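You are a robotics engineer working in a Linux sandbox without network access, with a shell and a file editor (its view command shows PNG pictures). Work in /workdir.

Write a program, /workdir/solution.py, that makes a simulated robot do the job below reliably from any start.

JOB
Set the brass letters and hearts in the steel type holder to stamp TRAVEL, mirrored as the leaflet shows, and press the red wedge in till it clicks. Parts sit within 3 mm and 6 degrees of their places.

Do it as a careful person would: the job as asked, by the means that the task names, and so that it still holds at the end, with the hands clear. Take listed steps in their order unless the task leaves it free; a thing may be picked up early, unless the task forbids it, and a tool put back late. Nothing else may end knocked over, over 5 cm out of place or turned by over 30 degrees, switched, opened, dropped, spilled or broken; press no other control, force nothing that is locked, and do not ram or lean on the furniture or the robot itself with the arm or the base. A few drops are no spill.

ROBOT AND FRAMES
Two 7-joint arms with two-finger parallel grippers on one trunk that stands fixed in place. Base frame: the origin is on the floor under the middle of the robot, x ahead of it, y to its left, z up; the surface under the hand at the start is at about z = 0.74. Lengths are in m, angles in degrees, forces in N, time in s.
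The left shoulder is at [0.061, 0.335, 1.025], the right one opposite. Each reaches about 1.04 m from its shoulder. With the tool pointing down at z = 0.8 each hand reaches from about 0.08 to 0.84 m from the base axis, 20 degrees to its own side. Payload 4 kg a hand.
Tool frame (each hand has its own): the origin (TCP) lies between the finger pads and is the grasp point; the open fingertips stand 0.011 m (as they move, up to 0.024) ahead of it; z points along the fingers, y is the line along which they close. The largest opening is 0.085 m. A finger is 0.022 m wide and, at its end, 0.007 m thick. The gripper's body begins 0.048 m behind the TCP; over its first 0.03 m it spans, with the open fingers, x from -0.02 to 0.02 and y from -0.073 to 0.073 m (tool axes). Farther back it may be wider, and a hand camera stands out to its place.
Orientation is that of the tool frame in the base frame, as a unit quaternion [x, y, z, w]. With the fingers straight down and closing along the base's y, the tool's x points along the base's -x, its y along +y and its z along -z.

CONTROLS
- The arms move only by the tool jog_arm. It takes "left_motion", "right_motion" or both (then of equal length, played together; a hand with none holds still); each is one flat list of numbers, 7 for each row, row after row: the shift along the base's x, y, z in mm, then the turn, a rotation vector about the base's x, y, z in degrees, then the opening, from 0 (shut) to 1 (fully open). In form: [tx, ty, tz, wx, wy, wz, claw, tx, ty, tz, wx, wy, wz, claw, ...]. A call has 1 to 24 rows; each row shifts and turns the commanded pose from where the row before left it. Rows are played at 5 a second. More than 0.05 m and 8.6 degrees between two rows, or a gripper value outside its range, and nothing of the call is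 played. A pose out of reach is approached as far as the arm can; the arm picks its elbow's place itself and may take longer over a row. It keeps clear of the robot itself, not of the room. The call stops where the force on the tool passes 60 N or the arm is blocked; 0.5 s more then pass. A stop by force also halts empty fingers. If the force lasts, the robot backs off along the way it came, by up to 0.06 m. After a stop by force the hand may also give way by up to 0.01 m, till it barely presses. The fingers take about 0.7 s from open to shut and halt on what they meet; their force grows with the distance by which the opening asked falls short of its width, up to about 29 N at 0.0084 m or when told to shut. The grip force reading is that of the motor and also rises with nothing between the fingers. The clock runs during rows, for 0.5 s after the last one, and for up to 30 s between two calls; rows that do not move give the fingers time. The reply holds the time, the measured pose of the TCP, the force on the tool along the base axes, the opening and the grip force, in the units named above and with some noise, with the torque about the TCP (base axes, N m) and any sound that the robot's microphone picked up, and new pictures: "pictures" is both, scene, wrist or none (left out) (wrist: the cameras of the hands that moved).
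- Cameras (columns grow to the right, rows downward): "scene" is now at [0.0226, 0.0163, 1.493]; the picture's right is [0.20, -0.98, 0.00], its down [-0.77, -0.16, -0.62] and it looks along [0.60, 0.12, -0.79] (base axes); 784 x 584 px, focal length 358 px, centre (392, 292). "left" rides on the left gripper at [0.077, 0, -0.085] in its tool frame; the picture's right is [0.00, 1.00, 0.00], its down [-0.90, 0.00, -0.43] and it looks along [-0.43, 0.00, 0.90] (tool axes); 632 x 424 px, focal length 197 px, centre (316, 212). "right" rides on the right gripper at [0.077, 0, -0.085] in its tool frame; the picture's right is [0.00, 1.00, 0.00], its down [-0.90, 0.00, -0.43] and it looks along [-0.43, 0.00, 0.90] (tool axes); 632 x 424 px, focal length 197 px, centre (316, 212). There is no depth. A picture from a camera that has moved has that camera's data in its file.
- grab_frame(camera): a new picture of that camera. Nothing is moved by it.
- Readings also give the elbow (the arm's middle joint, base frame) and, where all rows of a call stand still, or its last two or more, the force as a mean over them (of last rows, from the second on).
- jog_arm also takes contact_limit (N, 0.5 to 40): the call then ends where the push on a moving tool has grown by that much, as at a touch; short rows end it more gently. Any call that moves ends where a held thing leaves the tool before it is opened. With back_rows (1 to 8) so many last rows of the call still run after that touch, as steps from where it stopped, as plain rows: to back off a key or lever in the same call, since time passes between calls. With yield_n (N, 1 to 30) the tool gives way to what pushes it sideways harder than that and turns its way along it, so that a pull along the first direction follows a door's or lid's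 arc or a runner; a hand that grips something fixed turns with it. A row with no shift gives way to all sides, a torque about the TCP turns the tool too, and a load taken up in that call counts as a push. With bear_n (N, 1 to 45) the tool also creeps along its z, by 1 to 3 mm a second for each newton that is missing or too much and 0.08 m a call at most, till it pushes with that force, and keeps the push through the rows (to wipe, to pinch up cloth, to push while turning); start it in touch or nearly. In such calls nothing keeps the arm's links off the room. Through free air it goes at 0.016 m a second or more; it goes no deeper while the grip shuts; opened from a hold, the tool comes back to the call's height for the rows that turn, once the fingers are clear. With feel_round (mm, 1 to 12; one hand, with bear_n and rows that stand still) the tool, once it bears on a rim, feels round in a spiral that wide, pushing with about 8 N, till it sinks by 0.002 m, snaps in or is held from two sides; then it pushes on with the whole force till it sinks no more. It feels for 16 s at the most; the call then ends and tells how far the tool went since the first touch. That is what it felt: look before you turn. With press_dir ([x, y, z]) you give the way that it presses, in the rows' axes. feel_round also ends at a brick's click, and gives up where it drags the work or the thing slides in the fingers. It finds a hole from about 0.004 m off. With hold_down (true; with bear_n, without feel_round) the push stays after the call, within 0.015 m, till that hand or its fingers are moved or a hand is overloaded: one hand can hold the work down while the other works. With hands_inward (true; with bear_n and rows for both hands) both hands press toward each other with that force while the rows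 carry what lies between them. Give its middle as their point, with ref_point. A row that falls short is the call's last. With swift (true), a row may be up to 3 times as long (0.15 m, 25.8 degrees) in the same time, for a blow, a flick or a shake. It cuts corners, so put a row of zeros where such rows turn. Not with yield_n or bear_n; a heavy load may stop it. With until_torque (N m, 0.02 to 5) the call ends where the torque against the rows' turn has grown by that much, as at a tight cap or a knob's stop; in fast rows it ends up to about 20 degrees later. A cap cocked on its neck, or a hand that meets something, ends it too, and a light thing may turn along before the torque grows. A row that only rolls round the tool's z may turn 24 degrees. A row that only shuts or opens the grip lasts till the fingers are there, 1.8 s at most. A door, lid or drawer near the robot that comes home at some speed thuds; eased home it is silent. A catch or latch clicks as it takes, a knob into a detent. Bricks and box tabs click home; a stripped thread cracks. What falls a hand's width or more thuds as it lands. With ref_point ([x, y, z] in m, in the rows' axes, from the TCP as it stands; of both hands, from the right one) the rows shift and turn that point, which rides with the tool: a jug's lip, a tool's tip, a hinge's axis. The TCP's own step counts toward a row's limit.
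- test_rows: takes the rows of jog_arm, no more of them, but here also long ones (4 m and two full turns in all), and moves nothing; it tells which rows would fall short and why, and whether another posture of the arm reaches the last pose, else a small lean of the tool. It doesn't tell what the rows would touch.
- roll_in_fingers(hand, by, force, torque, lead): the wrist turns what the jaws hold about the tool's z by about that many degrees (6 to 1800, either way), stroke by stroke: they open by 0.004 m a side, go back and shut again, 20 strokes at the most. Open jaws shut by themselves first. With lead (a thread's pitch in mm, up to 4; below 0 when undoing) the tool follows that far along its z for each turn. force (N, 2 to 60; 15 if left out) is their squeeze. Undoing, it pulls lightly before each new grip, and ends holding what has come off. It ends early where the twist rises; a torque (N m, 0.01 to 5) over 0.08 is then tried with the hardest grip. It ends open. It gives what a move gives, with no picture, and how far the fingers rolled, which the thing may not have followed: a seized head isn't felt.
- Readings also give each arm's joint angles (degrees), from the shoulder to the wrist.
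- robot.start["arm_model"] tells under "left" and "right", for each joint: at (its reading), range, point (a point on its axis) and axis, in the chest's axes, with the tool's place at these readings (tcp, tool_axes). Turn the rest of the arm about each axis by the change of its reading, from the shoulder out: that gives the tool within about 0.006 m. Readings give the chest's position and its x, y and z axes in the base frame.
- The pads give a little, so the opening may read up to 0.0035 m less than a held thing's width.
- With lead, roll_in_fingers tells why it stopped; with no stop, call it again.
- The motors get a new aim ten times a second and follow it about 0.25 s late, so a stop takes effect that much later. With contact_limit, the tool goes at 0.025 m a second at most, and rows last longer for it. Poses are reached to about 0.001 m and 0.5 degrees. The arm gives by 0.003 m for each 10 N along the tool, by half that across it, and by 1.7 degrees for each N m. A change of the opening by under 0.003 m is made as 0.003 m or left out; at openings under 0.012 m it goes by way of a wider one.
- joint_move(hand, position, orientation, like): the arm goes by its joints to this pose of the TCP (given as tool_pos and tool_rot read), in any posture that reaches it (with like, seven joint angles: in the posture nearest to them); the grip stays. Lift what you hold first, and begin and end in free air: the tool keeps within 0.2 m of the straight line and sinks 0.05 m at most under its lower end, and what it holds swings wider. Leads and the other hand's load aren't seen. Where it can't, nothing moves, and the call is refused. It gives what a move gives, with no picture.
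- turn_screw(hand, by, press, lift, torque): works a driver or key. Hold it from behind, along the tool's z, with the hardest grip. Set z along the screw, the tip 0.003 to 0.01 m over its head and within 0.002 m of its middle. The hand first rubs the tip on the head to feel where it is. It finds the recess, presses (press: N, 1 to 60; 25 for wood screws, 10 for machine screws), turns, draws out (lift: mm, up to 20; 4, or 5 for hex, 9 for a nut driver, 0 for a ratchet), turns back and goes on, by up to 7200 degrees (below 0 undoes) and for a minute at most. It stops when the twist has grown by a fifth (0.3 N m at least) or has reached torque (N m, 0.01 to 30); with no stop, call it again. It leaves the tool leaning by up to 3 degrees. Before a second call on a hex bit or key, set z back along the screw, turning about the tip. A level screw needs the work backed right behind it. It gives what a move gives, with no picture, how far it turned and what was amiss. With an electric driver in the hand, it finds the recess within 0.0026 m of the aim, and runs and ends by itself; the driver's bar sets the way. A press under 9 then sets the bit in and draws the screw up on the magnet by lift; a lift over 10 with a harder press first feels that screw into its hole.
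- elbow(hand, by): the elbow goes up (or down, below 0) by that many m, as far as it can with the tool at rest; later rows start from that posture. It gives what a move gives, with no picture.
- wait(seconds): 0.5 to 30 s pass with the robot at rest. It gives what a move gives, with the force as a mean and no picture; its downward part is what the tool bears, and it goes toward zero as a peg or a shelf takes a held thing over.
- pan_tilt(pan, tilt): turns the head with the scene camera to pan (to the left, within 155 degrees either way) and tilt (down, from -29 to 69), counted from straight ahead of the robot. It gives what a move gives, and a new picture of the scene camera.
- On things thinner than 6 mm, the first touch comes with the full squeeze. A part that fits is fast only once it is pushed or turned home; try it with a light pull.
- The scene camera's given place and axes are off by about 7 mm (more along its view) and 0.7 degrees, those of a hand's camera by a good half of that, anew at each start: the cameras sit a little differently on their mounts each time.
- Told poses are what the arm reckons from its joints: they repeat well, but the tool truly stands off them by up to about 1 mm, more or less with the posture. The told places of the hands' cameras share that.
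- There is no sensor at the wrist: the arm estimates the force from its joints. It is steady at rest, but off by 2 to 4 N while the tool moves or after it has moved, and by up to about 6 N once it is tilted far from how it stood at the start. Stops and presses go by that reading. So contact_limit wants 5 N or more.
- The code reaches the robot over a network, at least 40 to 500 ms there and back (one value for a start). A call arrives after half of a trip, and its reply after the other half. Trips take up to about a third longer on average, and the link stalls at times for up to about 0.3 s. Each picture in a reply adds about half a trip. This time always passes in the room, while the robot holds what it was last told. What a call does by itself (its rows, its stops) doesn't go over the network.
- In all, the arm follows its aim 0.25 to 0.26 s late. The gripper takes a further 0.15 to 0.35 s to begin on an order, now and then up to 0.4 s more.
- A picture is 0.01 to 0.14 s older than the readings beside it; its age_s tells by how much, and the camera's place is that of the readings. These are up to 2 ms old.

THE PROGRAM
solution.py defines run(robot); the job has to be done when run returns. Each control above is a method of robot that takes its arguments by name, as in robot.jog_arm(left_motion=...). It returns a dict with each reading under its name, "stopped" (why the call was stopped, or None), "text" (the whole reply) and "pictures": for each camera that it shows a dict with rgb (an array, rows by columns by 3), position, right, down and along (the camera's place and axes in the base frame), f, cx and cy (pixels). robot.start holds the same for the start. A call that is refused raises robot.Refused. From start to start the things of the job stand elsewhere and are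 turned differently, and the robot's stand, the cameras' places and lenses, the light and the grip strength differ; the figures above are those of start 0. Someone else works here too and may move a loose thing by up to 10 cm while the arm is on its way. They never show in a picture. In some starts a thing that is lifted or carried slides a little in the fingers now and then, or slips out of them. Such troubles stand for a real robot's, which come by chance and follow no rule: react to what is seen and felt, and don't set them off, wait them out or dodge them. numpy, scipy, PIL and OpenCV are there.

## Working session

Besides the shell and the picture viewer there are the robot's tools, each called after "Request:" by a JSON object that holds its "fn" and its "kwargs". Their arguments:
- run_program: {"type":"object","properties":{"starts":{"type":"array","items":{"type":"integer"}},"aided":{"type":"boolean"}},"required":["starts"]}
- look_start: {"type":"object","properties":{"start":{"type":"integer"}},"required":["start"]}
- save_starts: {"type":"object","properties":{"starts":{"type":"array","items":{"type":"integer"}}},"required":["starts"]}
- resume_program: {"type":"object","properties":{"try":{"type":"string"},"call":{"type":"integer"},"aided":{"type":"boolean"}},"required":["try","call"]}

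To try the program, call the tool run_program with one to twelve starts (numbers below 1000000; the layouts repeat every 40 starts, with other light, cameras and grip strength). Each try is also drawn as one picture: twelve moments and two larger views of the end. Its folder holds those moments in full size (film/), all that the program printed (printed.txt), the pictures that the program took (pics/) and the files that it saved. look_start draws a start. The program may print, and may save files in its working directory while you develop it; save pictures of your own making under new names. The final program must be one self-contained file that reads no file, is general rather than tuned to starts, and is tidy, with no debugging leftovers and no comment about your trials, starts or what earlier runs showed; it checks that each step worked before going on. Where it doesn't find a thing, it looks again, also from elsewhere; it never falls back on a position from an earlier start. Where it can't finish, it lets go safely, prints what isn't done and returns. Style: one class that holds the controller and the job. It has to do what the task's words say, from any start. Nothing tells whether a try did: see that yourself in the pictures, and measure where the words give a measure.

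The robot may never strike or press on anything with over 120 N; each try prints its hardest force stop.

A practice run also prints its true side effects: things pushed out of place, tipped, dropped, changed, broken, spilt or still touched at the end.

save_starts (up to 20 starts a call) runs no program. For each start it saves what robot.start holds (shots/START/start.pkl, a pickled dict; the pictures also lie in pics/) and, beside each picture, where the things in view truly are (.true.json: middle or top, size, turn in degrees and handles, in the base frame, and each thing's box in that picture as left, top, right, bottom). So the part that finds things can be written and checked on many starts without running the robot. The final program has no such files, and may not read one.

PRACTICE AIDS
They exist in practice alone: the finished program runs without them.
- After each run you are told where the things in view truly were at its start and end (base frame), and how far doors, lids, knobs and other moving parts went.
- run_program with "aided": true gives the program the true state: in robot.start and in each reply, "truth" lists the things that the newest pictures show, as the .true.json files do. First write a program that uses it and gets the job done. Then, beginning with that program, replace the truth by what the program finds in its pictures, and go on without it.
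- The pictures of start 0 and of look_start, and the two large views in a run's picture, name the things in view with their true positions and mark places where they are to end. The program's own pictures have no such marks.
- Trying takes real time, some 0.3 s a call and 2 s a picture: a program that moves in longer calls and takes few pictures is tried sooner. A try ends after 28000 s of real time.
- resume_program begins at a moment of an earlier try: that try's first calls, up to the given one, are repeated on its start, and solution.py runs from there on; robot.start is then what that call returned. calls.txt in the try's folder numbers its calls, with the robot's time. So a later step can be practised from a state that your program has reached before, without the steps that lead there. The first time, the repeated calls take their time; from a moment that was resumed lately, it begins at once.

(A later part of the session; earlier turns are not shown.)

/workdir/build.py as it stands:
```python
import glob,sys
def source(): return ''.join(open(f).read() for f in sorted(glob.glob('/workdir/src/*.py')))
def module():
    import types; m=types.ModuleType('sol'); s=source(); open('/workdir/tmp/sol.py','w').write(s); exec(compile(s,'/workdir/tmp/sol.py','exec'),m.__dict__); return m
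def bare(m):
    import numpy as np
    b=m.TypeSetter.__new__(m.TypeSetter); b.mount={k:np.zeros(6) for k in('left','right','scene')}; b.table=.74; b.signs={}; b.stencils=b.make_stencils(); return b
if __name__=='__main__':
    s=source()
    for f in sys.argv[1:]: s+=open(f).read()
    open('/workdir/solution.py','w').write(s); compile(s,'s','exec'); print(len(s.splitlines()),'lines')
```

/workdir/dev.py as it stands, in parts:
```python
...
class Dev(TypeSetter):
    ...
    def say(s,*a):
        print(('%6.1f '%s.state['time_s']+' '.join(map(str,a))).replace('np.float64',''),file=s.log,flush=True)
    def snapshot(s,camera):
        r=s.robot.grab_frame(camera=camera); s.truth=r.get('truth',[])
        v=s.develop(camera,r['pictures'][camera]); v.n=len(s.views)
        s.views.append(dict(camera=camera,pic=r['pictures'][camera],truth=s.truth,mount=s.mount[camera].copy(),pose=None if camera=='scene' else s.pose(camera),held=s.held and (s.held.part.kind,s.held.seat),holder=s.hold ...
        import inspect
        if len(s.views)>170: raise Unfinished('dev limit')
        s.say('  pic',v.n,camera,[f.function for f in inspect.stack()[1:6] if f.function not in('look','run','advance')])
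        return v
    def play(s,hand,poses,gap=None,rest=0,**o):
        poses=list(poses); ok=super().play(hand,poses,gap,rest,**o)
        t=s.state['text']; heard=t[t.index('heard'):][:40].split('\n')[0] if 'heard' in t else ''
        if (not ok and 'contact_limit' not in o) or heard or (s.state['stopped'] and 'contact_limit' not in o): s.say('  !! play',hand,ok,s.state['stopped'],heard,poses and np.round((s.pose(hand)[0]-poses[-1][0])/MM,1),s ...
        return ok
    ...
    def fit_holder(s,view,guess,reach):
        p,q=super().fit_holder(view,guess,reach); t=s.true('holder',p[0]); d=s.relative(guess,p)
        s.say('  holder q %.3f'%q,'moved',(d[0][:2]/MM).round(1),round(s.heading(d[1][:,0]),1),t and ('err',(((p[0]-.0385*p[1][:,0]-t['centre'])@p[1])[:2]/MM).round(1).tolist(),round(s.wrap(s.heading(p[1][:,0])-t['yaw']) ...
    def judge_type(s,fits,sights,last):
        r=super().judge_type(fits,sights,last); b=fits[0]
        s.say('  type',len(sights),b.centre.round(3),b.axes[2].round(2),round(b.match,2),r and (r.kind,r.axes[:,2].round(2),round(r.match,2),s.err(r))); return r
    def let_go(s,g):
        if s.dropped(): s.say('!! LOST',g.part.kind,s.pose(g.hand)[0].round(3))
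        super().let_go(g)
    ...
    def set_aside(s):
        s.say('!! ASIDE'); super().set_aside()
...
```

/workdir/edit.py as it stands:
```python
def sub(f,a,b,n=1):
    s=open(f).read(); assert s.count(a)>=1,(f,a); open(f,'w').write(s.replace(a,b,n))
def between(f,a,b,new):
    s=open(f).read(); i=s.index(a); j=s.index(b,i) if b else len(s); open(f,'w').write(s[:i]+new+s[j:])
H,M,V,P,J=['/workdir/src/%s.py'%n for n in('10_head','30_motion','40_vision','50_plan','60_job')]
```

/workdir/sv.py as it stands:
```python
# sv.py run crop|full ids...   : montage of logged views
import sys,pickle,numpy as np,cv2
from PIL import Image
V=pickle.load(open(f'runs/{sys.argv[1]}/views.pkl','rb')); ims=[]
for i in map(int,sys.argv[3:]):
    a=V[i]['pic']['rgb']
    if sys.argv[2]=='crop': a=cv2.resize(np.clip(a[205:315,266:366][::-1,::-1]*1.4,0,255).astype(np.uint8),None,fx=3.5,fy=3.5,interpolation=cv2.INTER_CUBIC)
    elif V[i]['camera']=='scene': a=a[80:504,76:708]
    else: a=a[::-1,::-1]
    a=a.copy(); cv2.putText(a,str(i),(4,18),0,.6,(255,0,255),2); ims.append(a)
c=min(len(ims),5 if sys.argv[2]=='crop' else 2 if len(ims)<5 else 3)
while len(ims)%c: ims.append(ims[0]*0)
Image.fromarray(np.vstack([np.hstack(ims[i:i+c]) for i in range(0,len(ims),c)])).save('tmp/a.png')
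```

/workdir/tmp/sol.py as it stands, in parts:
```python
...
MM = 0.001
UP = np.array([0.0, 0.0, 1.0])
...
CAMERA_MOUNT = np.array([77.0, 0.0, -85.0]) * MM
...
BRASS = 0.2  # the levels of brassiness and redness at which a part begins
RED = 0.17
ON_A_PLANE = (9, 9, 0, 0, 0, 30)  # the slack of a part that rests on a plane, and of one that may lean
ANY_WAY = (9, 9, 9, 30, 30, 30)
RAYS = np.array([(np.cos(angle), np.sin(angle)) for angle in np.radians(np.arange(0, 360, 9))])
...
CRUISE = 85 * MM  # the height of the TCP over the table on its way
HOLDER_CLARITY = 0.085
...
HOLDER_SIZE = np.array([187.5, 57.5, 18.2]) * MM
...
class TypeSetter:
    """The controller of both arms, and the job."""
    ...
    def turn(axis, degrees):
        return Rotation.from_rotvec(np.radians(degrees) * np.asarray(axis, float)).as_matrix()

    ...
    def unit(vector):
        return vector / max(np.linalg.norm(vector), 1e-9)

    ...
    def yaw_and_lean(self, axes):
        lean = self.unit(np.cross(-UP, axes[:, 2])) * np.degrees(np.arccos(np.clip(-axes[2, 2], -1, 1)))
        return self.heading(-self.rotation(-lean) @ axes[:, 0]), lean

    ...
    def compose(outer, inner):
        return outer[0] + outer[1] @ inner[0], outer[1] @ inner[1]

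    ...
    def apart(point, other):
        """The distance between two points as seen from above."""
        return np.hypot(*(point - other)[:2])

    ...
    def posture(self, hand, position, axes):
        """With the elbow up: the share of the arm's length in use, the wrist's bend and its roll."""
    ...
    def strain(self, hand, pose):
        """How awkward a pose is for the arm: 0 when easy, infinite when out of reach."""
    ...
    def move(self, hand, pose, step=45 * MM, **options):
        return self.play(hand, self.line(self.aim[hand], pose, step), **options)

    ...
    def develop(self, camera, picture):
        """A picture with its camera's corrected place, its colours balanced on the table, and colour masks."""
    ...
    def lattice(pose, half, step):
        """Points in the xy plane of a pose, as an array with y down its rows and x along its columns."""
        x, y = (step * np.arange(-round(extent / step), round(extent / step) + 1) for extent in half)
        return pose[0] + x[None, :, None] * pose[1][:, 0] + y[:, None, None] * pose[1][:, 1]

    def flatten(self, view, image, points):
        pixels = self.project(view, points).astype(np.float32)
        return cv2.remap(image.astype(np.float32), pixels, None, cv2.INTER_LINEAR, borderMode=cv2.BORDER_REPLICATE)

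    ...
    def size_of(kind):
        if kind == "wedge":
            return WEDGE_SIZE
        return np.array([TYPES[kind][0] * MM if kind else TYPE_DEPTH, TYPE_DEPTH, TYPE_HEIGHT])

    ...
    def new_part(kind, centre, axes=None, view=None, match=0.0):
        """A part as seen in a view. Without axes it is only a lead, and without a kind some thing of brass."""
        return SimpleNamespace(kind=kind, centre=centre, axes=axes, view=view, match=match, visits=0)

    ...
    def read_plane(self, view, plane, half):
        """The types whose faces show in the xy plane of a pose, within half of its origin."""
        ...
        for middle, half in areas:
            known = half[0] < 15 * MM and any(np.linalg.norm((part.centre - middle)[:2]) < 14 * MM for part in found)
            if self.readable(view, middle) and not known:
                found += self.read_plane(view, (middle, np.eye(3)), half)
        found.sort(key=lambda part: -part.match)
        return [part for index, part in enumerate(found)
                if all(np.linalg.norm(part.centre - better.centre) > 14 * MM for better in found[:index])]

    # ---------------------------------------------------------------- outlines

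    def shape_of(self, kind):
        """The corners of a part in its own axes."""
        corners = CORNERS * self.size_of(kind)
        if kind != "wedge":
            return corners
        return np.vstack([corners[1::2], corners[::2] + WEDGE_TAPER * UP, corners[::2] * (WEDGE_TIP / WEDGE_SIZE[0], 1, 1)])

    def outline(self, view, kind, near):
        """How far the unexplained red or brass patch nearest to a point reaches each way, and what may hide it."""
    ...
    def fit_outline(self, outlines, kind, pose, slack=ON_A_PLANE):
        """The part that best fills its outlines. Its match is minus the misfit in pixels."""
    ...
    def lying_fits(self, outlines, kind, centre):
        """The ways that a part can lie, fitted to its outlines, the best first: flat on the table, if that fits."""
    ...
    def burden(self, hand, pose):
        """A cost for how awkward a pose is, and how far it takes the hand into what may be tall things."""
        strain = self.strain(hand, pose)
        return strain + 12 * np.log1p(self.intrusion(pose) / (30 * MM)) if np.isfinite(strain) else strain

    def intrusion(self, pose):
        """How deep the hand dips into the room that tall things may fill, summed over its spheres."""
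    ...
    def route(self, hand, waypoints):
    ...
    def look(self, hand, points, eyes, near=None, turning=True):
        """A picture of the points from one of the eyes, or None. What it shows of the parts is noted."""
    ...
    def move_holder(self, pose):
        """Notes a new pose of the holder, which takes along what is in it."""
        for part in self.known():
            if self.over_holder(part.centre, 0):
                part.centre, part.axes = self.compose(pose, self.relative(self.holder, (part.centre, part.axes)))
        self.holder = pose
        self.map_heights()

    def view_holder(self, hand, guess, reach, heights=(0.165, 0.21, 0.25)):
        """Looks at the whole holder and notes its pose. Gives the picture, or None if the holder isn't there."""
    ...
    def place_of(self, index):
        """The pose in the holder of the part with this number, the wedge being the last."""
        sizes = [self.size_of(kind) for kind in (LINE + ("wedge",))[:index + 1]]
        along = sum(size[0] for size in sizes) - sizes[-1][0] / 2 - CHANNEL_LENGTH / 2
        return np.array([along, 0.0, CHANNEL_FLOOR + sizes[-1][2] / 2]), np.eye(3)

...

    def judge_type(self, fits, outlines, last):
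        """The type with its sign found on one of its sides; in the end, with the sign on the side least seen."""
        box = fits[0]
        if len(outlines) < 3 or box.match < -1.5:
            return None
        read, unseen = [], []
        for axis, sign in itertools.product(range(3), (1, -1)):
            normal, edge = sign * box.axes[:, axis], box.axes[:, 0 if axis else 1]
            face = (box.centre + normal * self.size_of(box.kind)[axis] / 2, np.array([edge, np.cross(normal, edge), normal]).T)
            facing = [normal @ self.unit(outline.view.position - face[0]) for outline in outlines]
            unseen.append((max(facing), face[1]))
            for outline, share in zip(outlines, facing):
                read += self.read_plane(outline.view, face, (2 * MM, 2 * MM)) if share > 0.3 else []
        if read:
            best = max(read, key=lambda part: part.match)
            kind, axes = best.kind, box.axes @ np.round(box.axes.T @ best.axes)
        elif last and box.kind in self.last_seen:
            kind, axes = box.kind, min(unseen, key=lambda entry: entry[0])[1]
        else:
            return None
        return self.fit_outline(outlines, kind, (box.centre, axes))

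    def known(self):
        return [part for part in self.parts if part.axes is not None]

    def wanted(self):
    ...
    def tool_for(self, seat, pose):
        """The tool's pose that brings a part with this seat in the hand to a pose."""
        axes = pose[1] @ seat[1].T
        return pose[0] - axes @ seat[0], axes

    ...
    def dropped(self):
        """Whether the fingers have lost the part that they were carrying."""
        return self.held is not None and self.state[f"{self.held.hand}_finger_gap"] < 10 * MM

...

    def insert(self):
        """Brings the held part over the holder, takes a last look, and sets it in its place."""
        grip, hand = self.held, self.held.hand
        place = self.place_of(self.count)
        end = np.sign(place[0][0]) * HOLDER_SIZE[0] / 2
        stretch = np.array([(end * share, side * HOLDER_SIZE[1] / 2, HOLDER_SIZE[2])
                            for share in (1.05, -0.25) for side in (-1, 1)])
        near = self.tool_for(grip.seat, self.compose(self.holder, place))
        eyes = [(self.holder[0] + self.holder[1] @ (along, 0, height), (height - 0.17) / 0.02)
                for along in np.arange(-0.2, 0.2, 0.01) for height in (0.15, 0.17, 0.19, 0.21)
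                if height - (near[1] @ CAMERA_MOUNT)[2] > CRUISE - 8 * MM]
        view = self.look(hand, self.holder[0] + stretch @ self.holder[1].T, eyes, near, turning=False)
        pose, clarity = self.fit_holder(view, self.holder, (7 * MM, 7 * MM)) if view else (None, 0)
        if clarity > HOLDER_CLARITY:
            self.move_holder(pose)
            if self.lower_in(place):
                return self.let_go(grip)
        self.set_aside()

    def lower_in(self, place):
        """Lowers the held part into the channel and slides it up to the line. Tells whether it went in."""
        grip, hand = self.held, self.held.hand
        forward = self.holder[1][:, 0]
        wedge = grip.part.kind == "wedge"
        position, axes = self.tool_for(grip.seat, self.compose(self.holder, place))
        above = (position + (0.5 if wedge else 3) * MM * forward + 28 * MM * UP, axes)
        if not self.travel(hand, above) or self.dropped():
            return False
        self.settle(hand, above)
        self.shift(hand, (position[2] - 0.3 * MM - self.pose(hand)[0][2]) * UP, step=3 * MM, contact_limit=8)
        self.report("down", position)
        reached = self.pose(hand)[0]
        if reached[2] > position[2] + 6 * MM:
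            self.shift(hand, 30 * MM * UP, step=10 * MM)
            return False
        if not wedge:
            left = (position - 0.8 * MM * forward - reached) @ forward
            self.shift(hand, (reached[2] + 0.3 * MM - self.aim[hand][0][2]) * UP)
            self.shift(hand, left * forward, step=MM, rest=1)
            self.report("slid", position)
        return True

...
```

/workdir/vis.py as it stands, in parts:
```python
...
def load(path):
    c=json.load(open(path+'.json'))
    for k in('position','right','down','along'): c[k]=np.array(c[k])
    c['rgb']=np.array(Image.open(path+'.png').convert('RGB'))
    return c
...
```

```bash
cd /workdir; grep -n "" runs/015_start21/log.txt | sed -n 1,60p | cut -c1-190; grep -B6 -A6 ASIDE runs/015_start16/log.txt | cut -c1-190
```

```text
1:   6.4   pic 0 scene ['survey', 'find_holder', '<module>']
2:  17.4 table 0.74 0.7395
3:  20.0   pic 1 right ['look_at', 'calibrate', 'ready', 'find_holder']
4:  24.3   pic 2 right ['look_at', 'calibrate', 'ready', 'find_holder']
5:  28.4   pic 3 right ['look_at', 'calibrate', 'ready', 'find_holder']
6:  30.9   pic 4 right ['look_at', 'calibrate', 'ready', 'find_holder']
7:  34.7   pic 5 right ['look_at', 'calibrate', 'ready', 'find_holder']
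8:  34.7 mount right True 10 [-0.18 -1.32  1.4  -0.03 -0.12  0.22]
9:  41.2   pic 6 right ['view_holder', 'find_holder']
10:  41.2   holder q 0.167 moved [ 5.1 19.8] -0.1 ('err', [-1.4, -0.2], (-0.1))
11:  53.7   pic 7 left ['look_at', 'calibrate', 'ready', 'examine']
12:  58.2   pic 8 left ['look_at', 'calibrate', 'ready', 'examine']
13:  62.2   pic 9 left ['look_at', 'calibrate', 'ready', 'examine']
14:  64.5   pic 10 left ['look_at', 'calibrate', 'ready', 'examine']
15:  68.8   pic 11 left ['look_at', 'calibrate', 'ready', 'examine']
16:  68.8 mount left True 9 [-0.5  -1.79 -7.5  -0.05 -0.44 -0.09]
17:  74.0   pic 12 left ['look_at', 'examine', 'find']
18:  77.5   pic 13 left ['look_at', 'confirm']
19:  77.5 PLAN heart left insert [0.518 0.13  0.752] cost 0.0 yaw -130 lean 0 open 35 match 0.98 ('err', [1.2, -0.3, -0.5], (0.5), 'tilt', 0) cpu 9
20:  85.5 !! ASIDE
21:  96.0   pic 14 left ['view_holder', 'read_line']
22:  96.0   holder q 0.186 moved [1.5 1.3] 0.0 ('err', [0.1, 1.1], (-0.1))
23:  96.0 LINE 0 
24:  99.5   pic 15 left ['look_at', 'examine', 'find']
25: 103.1   pic 16 left ['look_at', 'confirm']
26: 103.1 PLAN heart left insert [ 0.481 -0.001  0.752] cost 0.0 yaw -130 lean 0 open 35 match 0.98 ('err', [0.8, -0.9, -0.5], (1.3), 'tilt', 0) cpu 11
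27: 114.6 !! ASIDE
28: 124.7   pic 17 left ['view_holder', 'read_line']
29: 124.7   holder q 0.189 moved [-0.2  0.2] 0.1 ('err', [-0.1, 1.2], (-0.0))
30: 124.7 LINE 0 
31: 128.3   pic 18 left ['look_at', 'examine', 'find']
32: 131.7   pic 19 left ['look_at', 'confirm']
33: 131.7 PLAN heart left insert [ 0.481 -0.001  0.752] cost 0.0 yaw -129 lean 0 open 35 match 0.98 ('err', [0.8, -0.8, -0.5], (0.7), 'tilt', 0) cpu 12
34: 146.8 !! ASIDE
35: 157.2   pic 20 left ['view_holder', 'read_line']
36: 157.2   holder q 0.187 moved [ 0.3 -0.2] 0.0 ('err', [0.1, 1.0], (0.0))
37: 157.2 LINE 0 
38: 160.8   pic 21 left ['look_at', 'examine', 'find']
39: 164.5   pic 22 left ['look_at', 'confirm']
40: 164.5 PLAN heart left insert [ 0.481 -0.     0.752] cost 0.0 yaw -129 lean 0 open 35 match 0.98 ('err', [1.1, -0.5, -0.5], (0.4), 'tilt', 0) cpu 13
41: 173.6 !! ASIDE
42: 184.0   pic 23 left ['view_holder', 'read_line']
43: 184.0   holder q 0.190 moved [-0.3  0.1] 0.0 ('err', [-0.1, 1.1], (0.0))
44: 184.0 LINE 0 
45: 187.8   pic 24 left ['look_at', 'examine', 'find']
46: 191.3   pic 25 left ['look_at', 'confirm']
47: 191.3 PLAN heart left insert [ 0.481 -0.001  0.752] cost 0.0 yaw -128 lean 0 open 35 match 0.98 ('err', [0.7, -0.8, -0.5], (0.3), 'tilt', 0) cpu 14
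48: 205.1 !! ASIDE
49: 215.3   pic 26 left ['view_holder', 'read_line']
50: 215.3   holder q 0.189 moved [-0.2  0.2] -0.0 ('err', [-0.3, 1.3], (0.0))
51: 215.3 LINE 0 
52: 218.9   pic 27 left ['look_at', 'examine', 'find']
53: 222.5   pic 28 left ['look_at', 'confirm']
54: 222.5 PLAN heart left insert [0.481 0.    0.752] cost 0.0 yaw -128 lean 0 open 35 match 0.98 ('err', [1.0, -0.9, -0.5], (0.2), 'tilt', 0) cpu 16
55: 230.3 !! ASIDE
56: 240.4   pic 29 left ['view_holder', 'read_line']
57: 240.4   holder q 0.190 moved [ 0.4 -0.3] -0.0 ('err', [0.0, 1.1], (0.0))
58: 240.4 LINE 0 
59: 243.9   pic 30 left ['look_at', 'examine', 'find']
60: 247.4   pic 31 left ['look_at', 'confirm']
 234.7 LINE 2 heart(-0.6,0.4,-0) L(-0.3,0.0,-0)
 239.2   pic 25 right ['look_at', 'confirm']
 239.2 PLAN E right insert [ 0.422 -0.124  0.752] cost 1.3 yaw -116 lean 0 open 35 match 0.98 ('err', [-0.1, 1.5, -0.5], (-0.2), 'tilt', 0) cpu 15
 259.7   pic 26 right ['insert']
 259.7   holder q 0.147 moved [-5.8  0.1] 0.3 ('err', [-7.0, 0.1], (0.3))
 264.1   down [ 3.   0.2 23. ] [-0.6 -0.1  0.6] STOP
 265.6 !! ASIDE
 277.4   pic 27 right ['view_holder', 'read_line']
 277.4   holder q 0.197 moved [5.3 0.1] -0.3 ('err', [-1.7, 0.4], (0.1))
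 277.4 LINE 2 heart(-0.3,0.6,-0) L(0.0,0.2,-0)
 280.7   pic 28 right ['look_at', 'examine', 'find']
 285.1   pic 29 right ['look_at', 'confirm']
 285.1 PLAN E right insert [0.46  0.062 0.752] cost 0.0 yaw -90 lean 0 open 35 match 0.97 ('err', [-0.1, 0.7, -0.5], (0.1), 'tilt', 0) cpu 17
```

```bash
cd /workdir; ls shots | tr '\n' ' '; cat > t16.py <<'E'
import pickle,numpy as np,build,sys
from types import SimpleNamespace as NS
m=build.module(); MM=.001
st=pickle.load(open('shots/21/start.pkl','rb'))
b=m.TypeSetter(NS(start=st)); V=pickle.load(open('runs/015_start21/views.pkl','rb')); k=V[16]
b.holder=k['holder']; b.heights=k['heights'].astype(float); print(b.holder)
hand='left'
for s in (1,-1):
  closing=s*b.holder[1][:,1]
  for tilt in (0,):
    axes=np.array([np.cross(closing,-m.UP),closing,-m.UP]).T
    place=b.compose(b.holder,b.place_of(0)); pose=(place[0]+[0,0,.0235],axes)
    print('sign',s,'yaw',b.yaw_and_lean(axes)[0],b.burden(hand,pose),b.posture(hand,*pose))
    end=-m.HOLDER_SIZE[0]/2
    pts=b.holder[0]+np.array([(end * share, side * m.HOLDER_SIZE[1] / 2, m.HOLDER_SIZE[2]) for share in (1.05, -0.25) for side in (-1, 1)])@b.holder[1].T
    for h in (.17,.19,.21):
      for along in np.arange(-.2,.2,.02):
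        eye=b.holder[0]+b.holder[1]@(along,0,h); pos=eye-axes@m.CAMERA_MOUNT
        local=(pts-eye)@axes@m.CAMERA_AXES; sl=local[:,:2]/np.maximum(local[:,2:],1e-3)
        if np.all((sl>(-1.4,-.93))&(sl<(1.4,.04))): print(h,round(along,2),pos.round(3),round(b.intrusion((pos,axes)),3),b.strain(hand,(pos,axes)),np.round(b.posture(hand,pos,axes),3))
E
python t16.py; python sv.py 015_start21 full 0 14;cp tmp/a.png tmp/b.png; python sv.py 015_start16 full 26 27
```

```text
0 1 10 11 12 13 14 15 16 17 18 19 2 20 21 22 23 24 25 26 27 28 29 3 30 31 32 33 34 35 36 37 38 39 4 5 6 7 8 9 (array([ 0.66101598, -0.07062807,  0.74      ]), array([[-0.00149705,  0.99999888,  0.        ],
       [-0.99999888, -0.00149705,  0.        ],
       [ 0.        ,  0.        ,  1.        ]]))
sign 1 yaw -90.08577487302131 0.0 (np.float64(0.9395853272664261), np.float64(72.34829860745832), np.float64(-119.13112508298867))
0.19 -0.06 [ 0.661 -0.088  0.845] 0.0 inf [   1.014  100.037 -125.098]
0.21 -0.06 [ 0.661 -0.088  0.865] 0.0 inf [   1.019  101.543 -125.098]
0.21 -0.04 [ 0.661 -0.108  0.865] 0.0 inf [   1.034  101.367 -126.356]
sign -1 yaw 89.91422512697869 0.0 (np.float64(0.9395853272664261), np.float64(72.34829860745832), np.float64(60.86887491701133))
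0.17 -0.02 [0.661 0.026 0.825] 0.0 0.0 [ 0.93  74.136 62.846]
0.19 -0.02 [0.661 0.026 0.845] 0.0 0.0 [ 0.935 76.673 62.846]
0.21 -0.02 [0.661 0.026 0.865] 0.0 0.00010435186672907609 [ 0.94  79.373 62.846]
0.21 -0.0 [0.661 0.006 0.865] 0.0 0.1802756810949257 [ 0.953 81.806 61.355]
```

View /workdir/tmp/a.png

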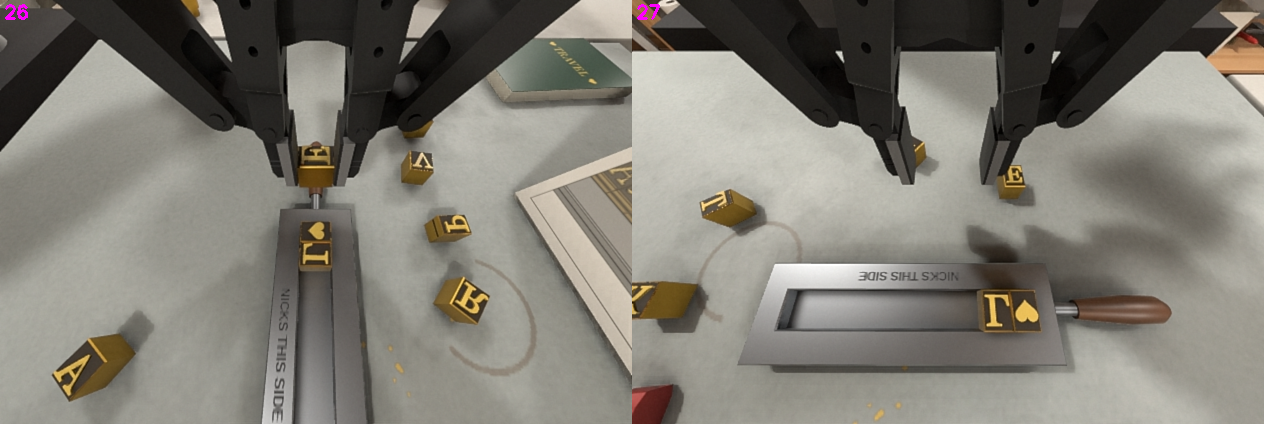

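View /workdir/tmp/b.png

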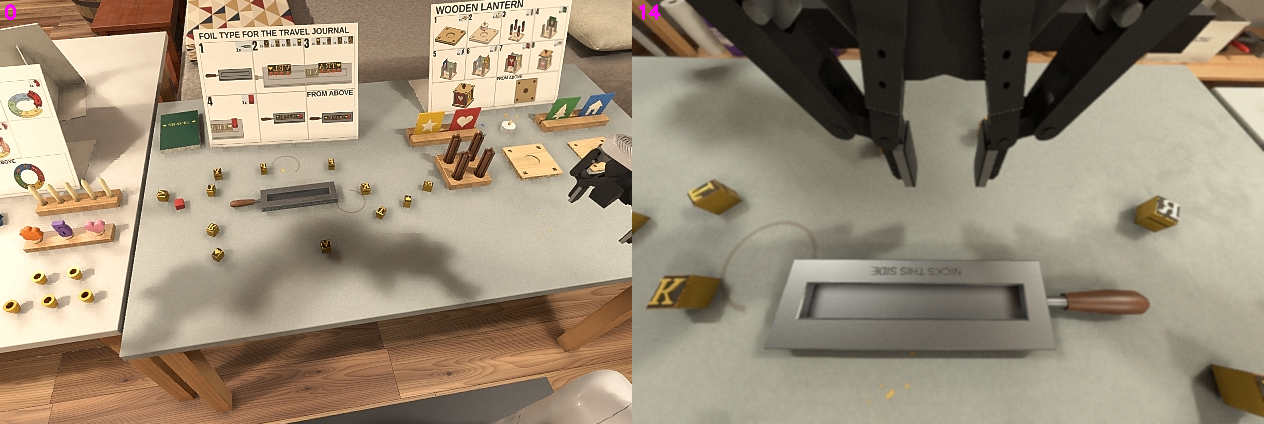

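```bash
cd /workdir; cat > t17.py <<'E'
# t17.py run kind x y ids... : side statistics of a lying type
import pickle,numpy as np,build,sys,itertools,cv2
from PIL import Image
m=build.module(); MM=.001; b=build.bare(m)
V=pickle.load(open(f'runs/{sys.argv[1]}/views.pkl','rb')); kind=sys.argv[2]; c=np.array([float(sys.argv[3]),float(sys.argv[4]),.75])
O=[]
for i in map(int,sys.argv[5:]):
    k=V[i]; b.mount[k['camera']]=k['mount']; b.holder=k['holder']; b.parts=[b.new_part(*p) for p in k['parts']]
    v=b.develop(k['camera'],k['pic']); o=b.outline(v,kind,c)
    if o: O.append(o)
fits=b.lying_fits(O,kind,c); box=fits[0]; print(box.centre,box.axes.round(2),box.match)
rows=[]
for axis,sign in itertools.product(range(3),(1,-1)):
    normal,edge=sign*box.axes[:,axis],box.axes[:,0 if axis else 1]
    face=(box.centre+normal*b.size_of(kind)[axis]/2,np.array([edge,np.cross(normal,edge),normal]).T)
    s=[];row=[]
    for o in O:
        sh=normal@b.unit(o.view.position-face[0])
        P=b.lattice(face,(5*MM,5*MM),MM)
        if sh>.3:
            br=b.flatten(o.view,o.view.brassiness,P); g=b.flatten(o.view,o.view.shade,P)
            s.append('%.2f: b%.2f/%.2f s%.2f/%.2f'%(sh,br.mean(),br.std(),g.mean(),g.std()))
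        row.append(np.clip(b.flatten(o.view,o.view.rgb,b.lattice(face,(15*MM,15*MM),MM/4))*1.5,0,255).astype(np.uint8)*(sh>.2))
    rows.append(np.vstack(row))
    print(normal.round(1),' | '.join(s))
Image.fromarray(np.hstack(rows)).save('tmp/a.png')
E
python t17.py 015_start43 T .509 -.002 44 45 46 47 48
```

```text
[ 0.50870745 -0.00202551  0.7481    ] [[ 0.   -0.71  0.7 ]
 [ 0.    0.7   0.71]
 [-1.    0.    0.  ]] -0.6505124248574289
[ 0.  0. -1.] 
[-0. -0.  1.] 1.00: b0.41/0.00 s5.66/0.04 | 0.72: b0.38/0.01 s6.11/0.05 | 0.72: b0.41/0.01 s5.56/0.06 | 0.72: b0.44/0.01 s5.33/0.01 | 0.72: b0.42/0.01 s5.48/0.01
[-0.7  0.7  0. ] 0.42: b0.34/0.01 s5.34/0.05 | 0.43: b0.36/0.02 s5.15/0.04
[ 0.7 -0.7 -0. ] 0.44: b0.16/0.07 s3.93/0.36 | 0.42: b0.26/0.07 s4.71/0.48
[0.7 0.7 0. ] 0.43: b0.41/0.03 s4.66/0.15 | 0.43: b0.38/0.05 s4.92/0.15
[-0.7 -0.7 -0. ] 0.42: b0.35/0.05 s4.77/0.22 | 0.42: b0.32/0.03 s5.29/0.18
```

View /workdir/tmp/a.png

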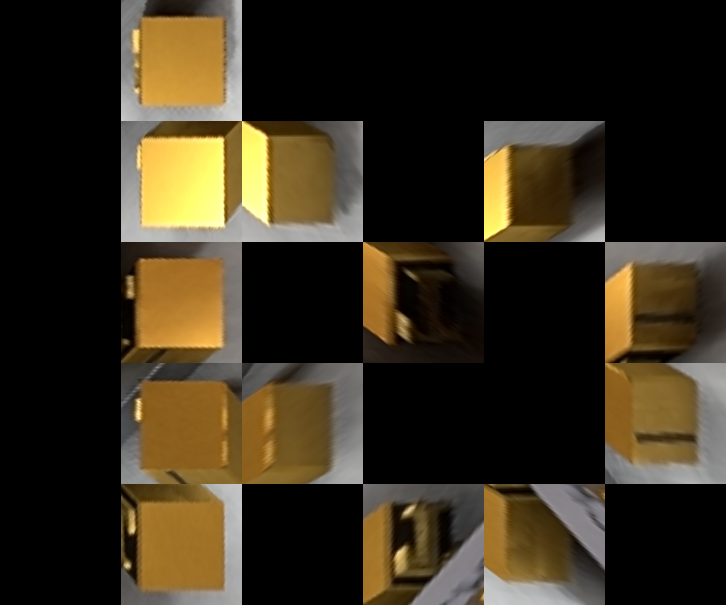

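```bash
cd /workdir; python - <<'E'
from edit import *
between(P,"    def judge_type(self","    def known(self)",'''    def judge_type(self, fits, outlines, last):
        """The type with its face on the side that shows a sign or is dark like a face; failing that, underneath."""
        box = fits[0]
        if len(outlines) < 3 or box.match < -1.5:
            return None
        read, sides = [], []
        for axis, sign in itertools.product(range(3), (1, -1)):
            normal, edge = sign * box.axes[:, axis], box.axes[:, 0 if axis else 1]
            face = (box.centre + normal * self.size_of(box.kind)[axis] / 2,
                    np.array([edge, np.cross(normal, edge), normal]).T)
            views = [outline.view for outline in outlines if normal @ self.unit(outline.view.position - face[0]) > 0.3]
            read += [part for view in views for part in self.read_plane(view, face, (2 * MM, 2 * MM))]
            marks = [self.marking(view, face) for view in views] or [FACE_MARKING * -normal[2]]
            sides.append((np.mean(marks), len(views), face[1]))
        _, sightings, axes = max(sides, key=lambda side: side[0])
        if read:
            best = max(read, key=lambda part: part.match)
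            return self.fit_outline(outlines, best.kind, (box.centre, box.axes @ np.round(box.axes.T @ best.axes)))
        lost = box.kind in self.last_seen and self.apart(box.centre, self.last_seen[box.kind]) < 0.3
        if not lost or axes[2, 2] > 0.98 or sightings < 2 and not last:
            return None
        return max((self.fit_outline(outlines, box.kind, (box.centre, axes @ self.turn(UP, angle))) for angle in (0, 90)),
                   key=lambda fit: fit.match)

''')
sub(V,"    # ---------------------------------------------------------------- outlines\n",'''    def marking(self, view, side):
        """How patterned and how little like plain brass the middle of a type's side looks."""
        points = self.lattice(side, (5 * MM, 5 * MM), MM)
        dullness = 2 * BRASS - self.flatten(view, view.brassiness, points).mean()
        return self.flatten(view, view.shade, points).std() + 2 * dullness

    # ---------------------------------------------------------------- outlines
''')
sub(H,"RED = 0.17\n","RED = 0.17\nFACE_MARKING = 0.5  # the marking that tells a type's face from its plain sides\n")
between(J,"    def insert(self):","    def lower_in(self",'''    def glance_at_holder(self, place):
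        """Checks the holder's pose with the tool turned as it will be to set the held part. Tells whether it could."""
        end = np.sign(place[0][0]) * HOLDER_SIZE[0] / 2
        stretch = np.array([(end * share, side * HOLDER_SIZE[1] / 2, HOLDER_SIZE[2])
                            for share in (1.05, -0.25) for side in (-1, 1)])
        near = self.tool_for(self.held.seat, self.compose(self.holder, place))
        eyes = [(self.holder[0] + self.holder[1] @ (along, 0, height), (height - 0.17) / 0.02)
                for along in np.arange(-0.2, 0.2, 0.01) for height in (0.15, 0.17, 0.19, 0.21)
                if height - (near[1] @ CAMERA_MOUNT)[2] > CRUISE - 8 * MM]
        view = self.look(self.held.hand, self.holder[0] + stretch @ self.holder[1].T, eyes, near, turning=False)
        pose, clarity = self.fit_holder(view, self.holder, (7 * MM, 7 * MM)) if view else (None, 0)
        if clarity < HOLDER_CLARITY or self.apart(pose[0], self.holder[0]) > 3 * MM:
            return False
        self.move_holder(pose)
        return True

    def insert(self):
        """Brings the held part over the holder, takes a last look, and sets it in its place."""
        grip, place = self.held, self.place_of(self.count)
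        if (self.glance_at_holder(place) or self.view_holder(grip.hand, self.holder, 10 * MM)) and self.lower_in(place):
            self.let_go(grip)
        else:
            self.set_aside()

''')
E
cat > devdrop.py <<'E'


class Drop(Dev):
    P=0.3
    def __init__(s,robot):
        super().__init__(robot); s.rng=np.random.default_rng(int(robot.start['pictures']['scene']['rgb'].sum())%100000); s.drops=0
    def take(s,g):
        r=super().take(g); s.fuse=s.rng.integers(0,3) if s.rng.random()<s.P and s.drops<5 else -1
        if s.drops==0 and s.count>=1: s.fuse=s.rng.integers(0,2)
        return r
    def follow(s,hand,waypoints,**o):
        if s.held and not s.dropped():
            s.fuse-=1
            if s.fuse==-1:
                poses=s.route(hand,waypoints); k=s.rng.integers(0,len(poses)+1)
                s.play(hand,poses[:k]); p,a=s.aim[hand]
                if p[2]>s.table+.06:
                    b=s.turn(a[:,1],s.rng.uniform(-40,40))@s.turn(a[:,0],s.rng.uniform(-15,15))@a
                    if np.isfinite(s.strain(hand,(p,b))): s.move(hand,(p,b))
                s.play(hand,[],gap=26*MM,rest=2); s.move(hand,(p,a),gap=0.0,rest=4); s.drops+=1
                s.say('!! DEV DROP',s.held.part.kind,p.round(3)); return False
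        return super().follow(hand,waypoints,**o)
Dev=Drop
E
sed -i 's/if len(s.views)>170/if len(s.views)>200/' dev.py
python build.py dev.py devdrop.py
```

```text
1545 lines
```

Request:
{"fn": "run_program", "kwargs": {"starts": [21,43,3,4,6,8], "aided": true}}

```text
start 21: the program ran to its end; ended at 1155 s after 577 calls; force stops 0; side effects: none; picture: runs/016_start21/film.png
truly, at the start (base frame, m): brass heart middle [0.517, 0.13, 0.752], turned -131.0 degrees; letter l type middle [0.712, 0.146, 0.752], turned -101.0 degrees; letter e type middle [0.638, -0.4, 0.752], turned -24.0 degrees; letter v type middle [0.714, 0.266, 0.752], turned -14.0 degrees; letter a type middle [0.501, -0.111, 0.752], turned 92.0 degrees; letter r type middle [0.587, 0.142, 0.752], turned 58.0 degrees; letter t type middle [0.574, -0.26, 0.752], turned -134.0 degrees; brass heart middle [0.598, -0.333, 0.752], turned 72.0 degrees; locking wedge middle [0.683, 0.224, 0.748], turned -81.0 degrees; letter k type middle [0.655, -0.24, 0.752], turned -88.0 degrees; corner post middle [0.65, -0.48, 0.798], turned -90.0 degrees; steel type holder middle [0.66, -0.032, 0.749], turned -90.0 degrees; letter f type middle [0.755, -0.17, 0.752], turned -93.0 degrees; corner post middle [0.71, -0.48, 0.798], turned -90.0 degrees; corner post middle [0.65, -0.54, 0.798], turned -90.0 degrees; brass candle cup middle [0.455, 0.396, 0.752], turned 180.0 degrees
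truly, at the end (base frame, m): brass heart middle [0.554, 0.074, 0.748], turned 94.0 degrees; letter l type middle [0.66, -0.015, 0.76], turned -90.0 degrees; letter e type middle [0.661, -0.095, 0.761], turned 6.0 degrees; letter v type middle [0.714, 0.266, 0.752], turned -14.0 degrees; letter a type middle [0.501, -0.111, 0.752], turned 92.0 degrees; letter r type middle [0.587, 0.142, 0.752], turned 58.0 degrees; letter t type middle [0.574, -0.26, 0.752], turned -134.0 degrees; brass heart middle [0.66, 0.001, 0.76], turned -90.0 degrees; locking wedge middle [0.683, 0.224, 0.748], turned -81.0 degrees; brass candle cup middle [0.455, 0.54, 0.752], turned 180.0 degrees; brass candle cup middle [0.455, 0.468, 0.752], turned 180.0 degrees; brass candle cup middle [0.455, 0.396, 0.752], turned 180.0 degrees; brass candle cup middle [0.515, 0.504, 0.752], turned 180.0 degrees; brass candle cup middle [0.515, 0.432, 0.752], turned 180.0 degrees; flower figure middle [0.62, 0.536, 0.773], turned -90.0 degrees; five figure middle [0.62, 0.468, 0.776], turned -90.0 degrees
Not finished: dev limit.
pics 201 cpu 65

start 43: the program ran to its end; ended at 1242 s after 602 calls; force stops 0; side effects: none; picture: runs/016_start43/film.png
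truly, at the start (base frame, m): brass heart middle [0.514, 0.336, 0.752], turned 115.0 degrees; letter l type middle [0.62, 0.151, 0.752], turned 125.0 degrees; letter e type middle [0.461, -0.14, 0.752], turned -88.0 degrees; letter v type middle [0.653, 0.235, 0.752], turned -94.0 degrees; letter a type middle [0.672, 0.003, 0.752], turned 68.0 degrees; letter r type middle [0.623, 0.052, 0.752], turned 179.0 degrees; letter t type middle [0.494, -0.31, 0.752], turned 93.0 degrees; brass heart middle [0.609, -0.232, 0.752], turned -108.0 degrees; locking wedge middle [0.609, 0.231, 0.748], turned -173.0 degrees; letter k type middle [0.555, -0.19, 0.752], turned -88.0 degrees; letter f type middle [0.655, -0.12, 0.752], turned -93.0 degrees; heart figure middle [0.52, 0.45, 0.769], turned -90.0 degrees; letter y type middle [0.667, 0.18, 0.752], turned -86.0 degrees; steel type holder middle [0.56, 0.018, 0.749], turned -90.0 degrees; birthday candle middle [0.625, 0.44, 0.785], turned 180.0 degrees; corner post middle [0.55, -0.43, 0.798], turned -90.0 degrees
truly, at the end (base frame, m): brass heart middle [0.514, 0.336, 0.752], turned 115.0 degrees; letter l type middle [0.559, -0.017, 0.76], turned 180.0 degrees; letter e type middle [0.461, -0.14, 0.752], turned -88.0 degrees; letter v type middle [0.653, 0.235, 0.752], turned -94.0 degrees; letter a type middle [0.672, 0.003, 0.752], turned 68.0 degrees; letter r type middle [0.623, 0.052, 0.752], turned 179.0 degrees; letter t type middle [0.494, -0.31, 0.752], turned 93.0 degrees; brass heart middle [0.559, 0.051, 0.76], turned -90.0 degrees; locking wedge middle [0.609, 0.231, 0.748], turned -173.0 degrees; brass candle cup middle [0.355, 0.518, 0.752], turned 180.0 degrees; brass candle cup middle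 [0.355, 0.59, 0.752], turned 180.0 degrees; brass candle cup middle [0.355, 0.446, 0.752], turned 180.0 degrees; brass candle cup middle [0.415, 0.554, 0.752], turned 180.0 degrees; brass candle cup middle [0.415, 0.482, 0.752], turned 180.0 degrees; five figure middle [0.52, 0.518, 0.776], turned -90.0 degrees; corner post middle [0.55, -0.49, 0.798], turned -90.0 degrees
Not finished: dev limit.
pics 201 cpu 100

start 3: the program ran to its end; ended at 1323 s after 665 calls; force stops 0; side effects: none; picture: runs/016_start3/film.png
truly, at the start (base frame, m): brass heart middle [0.514, 0.336, 0.752], turned 115.0 degrees; letter l type middle [0.62, 0.151, 0.752], turned 125.0 degrees; letter e type middle [0.461, -0.14, 0.752], turned -88.0 degrees; letter v type middle [0.653, 0.235, 0.752], turned -94.0 degrees; letter a type middle [0.672, 0.003, 0.752], turned 68.0 degrees; letter r type middle [0.623, 0.052, 0.752], turned 179.0 degrees; letter t type middle [0.494, -0.31, 0.752], turned 93.0 degrees; brass heart middle [0.609, -0.232, 0.752], turned -108.0 degrees; locking wedge middle [0.609, 0.231, 0.748], turned -173.0 degrees; letter k type middle [0.555, -0.19, 0.752], turned -88.0 degrees; letter y type middle [0.667, 0.18, 0.752], turned -86.0 degrees; letter f type middle [0.655, -0.12, 0.752], turned -93.0 degrees; steel type holder middle [0.56, 0.018, 0.749], turned -90.0 degrees; letter p type middle [0.667, 0.06, 0.752], turned -88.0 degrees; corner post middle [0.55, -0.43, 0.798], turned -90.0 degrees; corner post middle [0.61, -0.43, 0.798], turned -90.0 degrees
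truly, at the end (base frame, m): brass heart middle [0.559, 0.051, 0.76], turned -90.0 degrees; letter l type middle [0.56, 0.035, 0.76], turned -90.0 degrees; letter e type middle [0.559, 0.018, 0.76], turned -90.0 degrees; letter v type middle [0.559, 0.0, 0.76], turned -90.0 degrees; letter a type middle [0.559, -0.021, 0.76], turned -90.0 degrees; letter r type middle [0.559, -0.04, 0.76], turned -90.0 degrees; letter t type middle [0.559, -0.057, 0.76], turned -90.0 degrees; brass heart middle [0.548, -0.082, 0.766], turned 26.0 degrees; locking wedge middle [0.609, 0.231, 0.748], turned -173.0 degrees; brass candle cup middle [0.355, 0.518, 0.752], turned 180.0 degrees; brass candle cup middle [0.355, 0.59, 0.752], turned 180.0 degrees; brass candle cup middle [0.355, 0.446, 0.752], turned 180.0 degrees; brass candle cup middle [0.415, 0.554, 0.752], turned 180.0 degrees; brass candle cup middle [0.415, 0.482, 0.752], turned 180.0 degrees; five figure middle [0.52, 0.518, 0.776], turned -90.0 degrees; corner post middle [0.55, -0.49, 0.798], turned -90.0 degrees
Not finished: dev limit.
pics 201 cpu 67

start 4: the program ran to its end; ended at 596 s after 325 calls; force stops 0; side effects: none; picture: runs/016_start4/film.png
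truly, at the start (base frame, m): brass heart middle [0.712, 0.277, 0.752], turned 86.0 degrees; letter l type middle [0.687, -0.096, 0.752], turned -166.0 degrees; letter e type middle [0.477, -0.053, 0.752], turned 65.0 degrees; letter v type middle [0.679, 0.064, 0.752], turned -57.0 degrees; letter a type middle [0.501, -0.339, 0.752], turned 158.0 degrees; letter r type middle [0.565, 0.215, 0.752], turned 135.0 degrees; letter t type middle [0.755, -0.05, 0.752], turned -48.0 degrees; brass heart middle [0.639, -0.372, 0.752], turned 133.0 degrees; locking wedge middle [0.751, -0.124, 0.748], turned -25.0 degrees; letter k type middle [0.605, -0.24, 0.752], turned -88.0 degrees; corner post middle [0.6, -0.48, 0.798], turned -90.0 degrees; corner post middle [0.66, -0.48, 0.798], turned -90.0 degrees; steel type holder middle [0.61, -0.032, 0.749], turned -90.0 degrees; letter f type middle [0.705, -0.17, 0.752], turned -93.0 degrees; corner post middle [0.6, -0.54, 0.798], turned -90.0 degrees; corner post middle [0.66, -0.54, 0.798], turned -90.0 degrees
truly, at the end (base frame, m): brass heart middle [0.712, 0.277, 0.752], turned 86.0 degrees; letter l type middle [0.513, -0.079, 0.751], turned -88.0 degrees; letter e type middle [0.477, -0.053, 0.752], turned 65.0 degrees; letter v type middle [0.679, 0.064, 0.752], turned -57.0 degrees; letter a type middle [0.501, -0.339, 0.752], turned 158.0 degrees; letter r type middle [0.644, 0.259, 0.752], turned 134.0 degrees; letter t type middle [0.755, -0.05, 0.752], turned -48.0 degrees; brass heart middle [0.61, -0.001, 0.76], turned -90.0 degrees; locking wedge middle [0.751, -0.124, 0.748], turned -25.0 degrees; brass candle cup middle [0.405, 0.468, 0.752], turned 180.0 degrees; brass candle cup middle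 [0.405, 0.396, 0.752], turned 180.0 degrees; brass candle cup middle [0.465, 0.432, 0.752], turned 180.0 degrees; five figure middle [0.57, 0.468, 0.776], turned -90.0 degrees; corner post middle [0.6, -0.54, 0.798], turned -90.0 degrees; corner post middle [0.6, -0.48, 0.798], turned -90.0 degrees; figure block middle [0.57, 0.468, 0.748], turned -90.0 degrees
Not finished: the L was not found.
pics 105 cpu 30

start 6: the program ran to its end; ended at 679 s after 335 calls; force stops 0; side effects: none; picture: runs/016_start6/film.png
truly, at the start (base frame, m): brass heart middle [0.748, 0.39, 0.752], turned -125.0 degrees; letter l type middle [0.81, 0.047, 0.752], turned 172.0 degrees; letter e type middle [0.591, 0.025, 0.752], turned 180.0 degrees; letter v type middle [0.718, 0.34, 0.752], turned 136.0 degrees; letter a type middle [0.689, -0.174, 0.752], turned 74.0 degrees; letter r type middle [0.74, 0.29, 0.752], turned 157.0 degrees; letter t type middle [0.629, 0.01, 0.752], turned 119.0 degrees; brass heart middle [0.768, -0.142, 0.752], turned -31.0 degrees; locking wedge middle [0.537, 0.168, 0.748], turned -94.0 degrees; brass candle cup middle [0.505, 0.618, 0.752], turned 180.0 degrees; brass candle cup middle [0.505, 0.546, 0.752], turned 180.0 degrees; letter k type middle [0.705, -0.09, 0.752], turned -88.0 degrees; brass candle cup middle [0.505, 0.69, 0.752], turned 180.0 degrees; brass candle cup middle [0.565, 0.582, 0.752], turned 180.0 degrees; brass candle cup middle [0.565, 0.654, 0.752], turned 180.0 degrees; corner post middle [0.7, -0.33, 0.798], turned -90.0 degrees
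truly, at the end (base frame, m): brass heart middle [0.748, 0.39, 0.752], turned -125.0 degrees; letter l type middle [0.71, 0.127, 0.763], turned -90.0 degrees; letter e type middle [0.591, 0.025, 0.752], turned 180.0 degrees; letter v type middle [0.718, 0.34, 0.752], turned 136.0 degrees; letter a type middle [0.689, -0.174, 0.752], turned 74.0 degrees; letter r type middle [0.74, 0.29, 0.752], turned 157.0 degrees; letter t type middle [0.629, 0.01, 0.752], turned 119.0 degrees; brass heart middle [0.71, 0.151, 0.76], turned -90.0 degrees; locking wedge middle [0.537, 0.168, 0.748], turned -94.0 degrees; brass candle cup middle [0.505, 0.546, 0.752], turned 180.0 degrees; brass candle cup middle [0.505, 0.618, 0.752], turned 180.0 degrees; brass candle cup middle [0.565, 0.582, 0.752], turned 180.0 degrees; brass candle cup middle [0.505, 0.69, 0.752], turned 180.0 degrees; brass candle cup middle [0.565, 0.654, 0.752], turned 180.0 degrees; heart figure middle [0.67, 0.55, 0.769], turned -90.0 degrees; five figure middle [0.67, 0.618, 0.776], turned -90.0 degrees
Not finished: the L was not found.
pics 110 cpu 32

start 8: the program ran to its end; ended at 1320 s after 735 calls; force stops 0; side effects: none; picture: runs/016_start8/film.png
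truly, at the start (base frame, m): brass heart middle [0.396, 0.244, 0.752], turned -4.0 degrees; letter l type middle [0.655, -0.049, 0.752], turned -116.0 degrees; letter e type middle [0.404, 0.031, 0.752], turned 166.0 degrees; letter v type middle [0.637, 0.392, 0.752], turned 27.0 degrees; letter a type middle [0.438, -0.039, 0.752], turned 94.0 degrees; letter r type middle [0.509, 0.479, 0.752], turned -126.0 degrees; letter t type middle [0.694, -0.143, 0.752], turned 67.0 degrees; brass heart middle [0.563, -0.09, 0.752], turned 28.0 degrees; locking wedge middle [0.492, 0.247, 0.748], turned 127.0 degrees; letter k type middle [0.555, -0.04, 0.752], turned -88.0 degrees; corner post middle [0.55, -0.28, 0.798], turned -90.0 degrees; corner post middle [0.61, -0.28, 0.798], turned -90.0 degrees; letter f type middle [0.655, 0.03, 0.752], turned -93.0 degrees; corner post middle [0.55, -0.34, 0.798], turned -90.0 degrees; corner post middle [0.61, -0.34, 0.798], turned -90.0 degrees; star panel middle [0.725, -0.258, 0.789], turned -90.0 degrees
truly, at the end (base frame, m): brass heart middle [0.56, 0.201, 0.76], turned -90.0 degrees; letter l type middle [0.56, 0.185, 0.76], turned -89.0 degrees; letter e type middle [0.457, 0.074, 0.748], turned 94.0 degrees; letter v type middle [0.637, 0.392, 0.752], turned 27.0 degrees; letter a type middle [0.438, -0.039, 0.752], turned 94.0 degrees; letter r type middle [0.509, 0.479, 0.752], turned -126.0 degrees; letter t type middle [0.694, -0.143, 0.752], turned 67.0 degrees; brass heart middle [0.563, -0.09, 0.752], turned 28.0 degrees; locking wedge middle [0.492, 0.247, 0.748], turned 127.0 degrees; brass candle cup middle [0.355, 0.596, 0.752], turned -180.0 degrees; brass candle cup middle [0.415, 0.632,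 0.752], turned -180.0 degrees; brass candle cup middle [0.355, 0.668, 0.752], turned -180.0 degrees; heart figure middle [0.52, 0.6, 0.769], turned -90.0 degrees; brass candle cup middle [0.415, 0.704, 0.752], turned -180.0 degrees; five figure middle [0.52, 0.668, 0.776], turned -90.0 degrees; brass candle cup middle [0.355, 0.74, 0.752], turned -180.0 degrees
Not finished: dev limit.
pics 201 cpu 99
```

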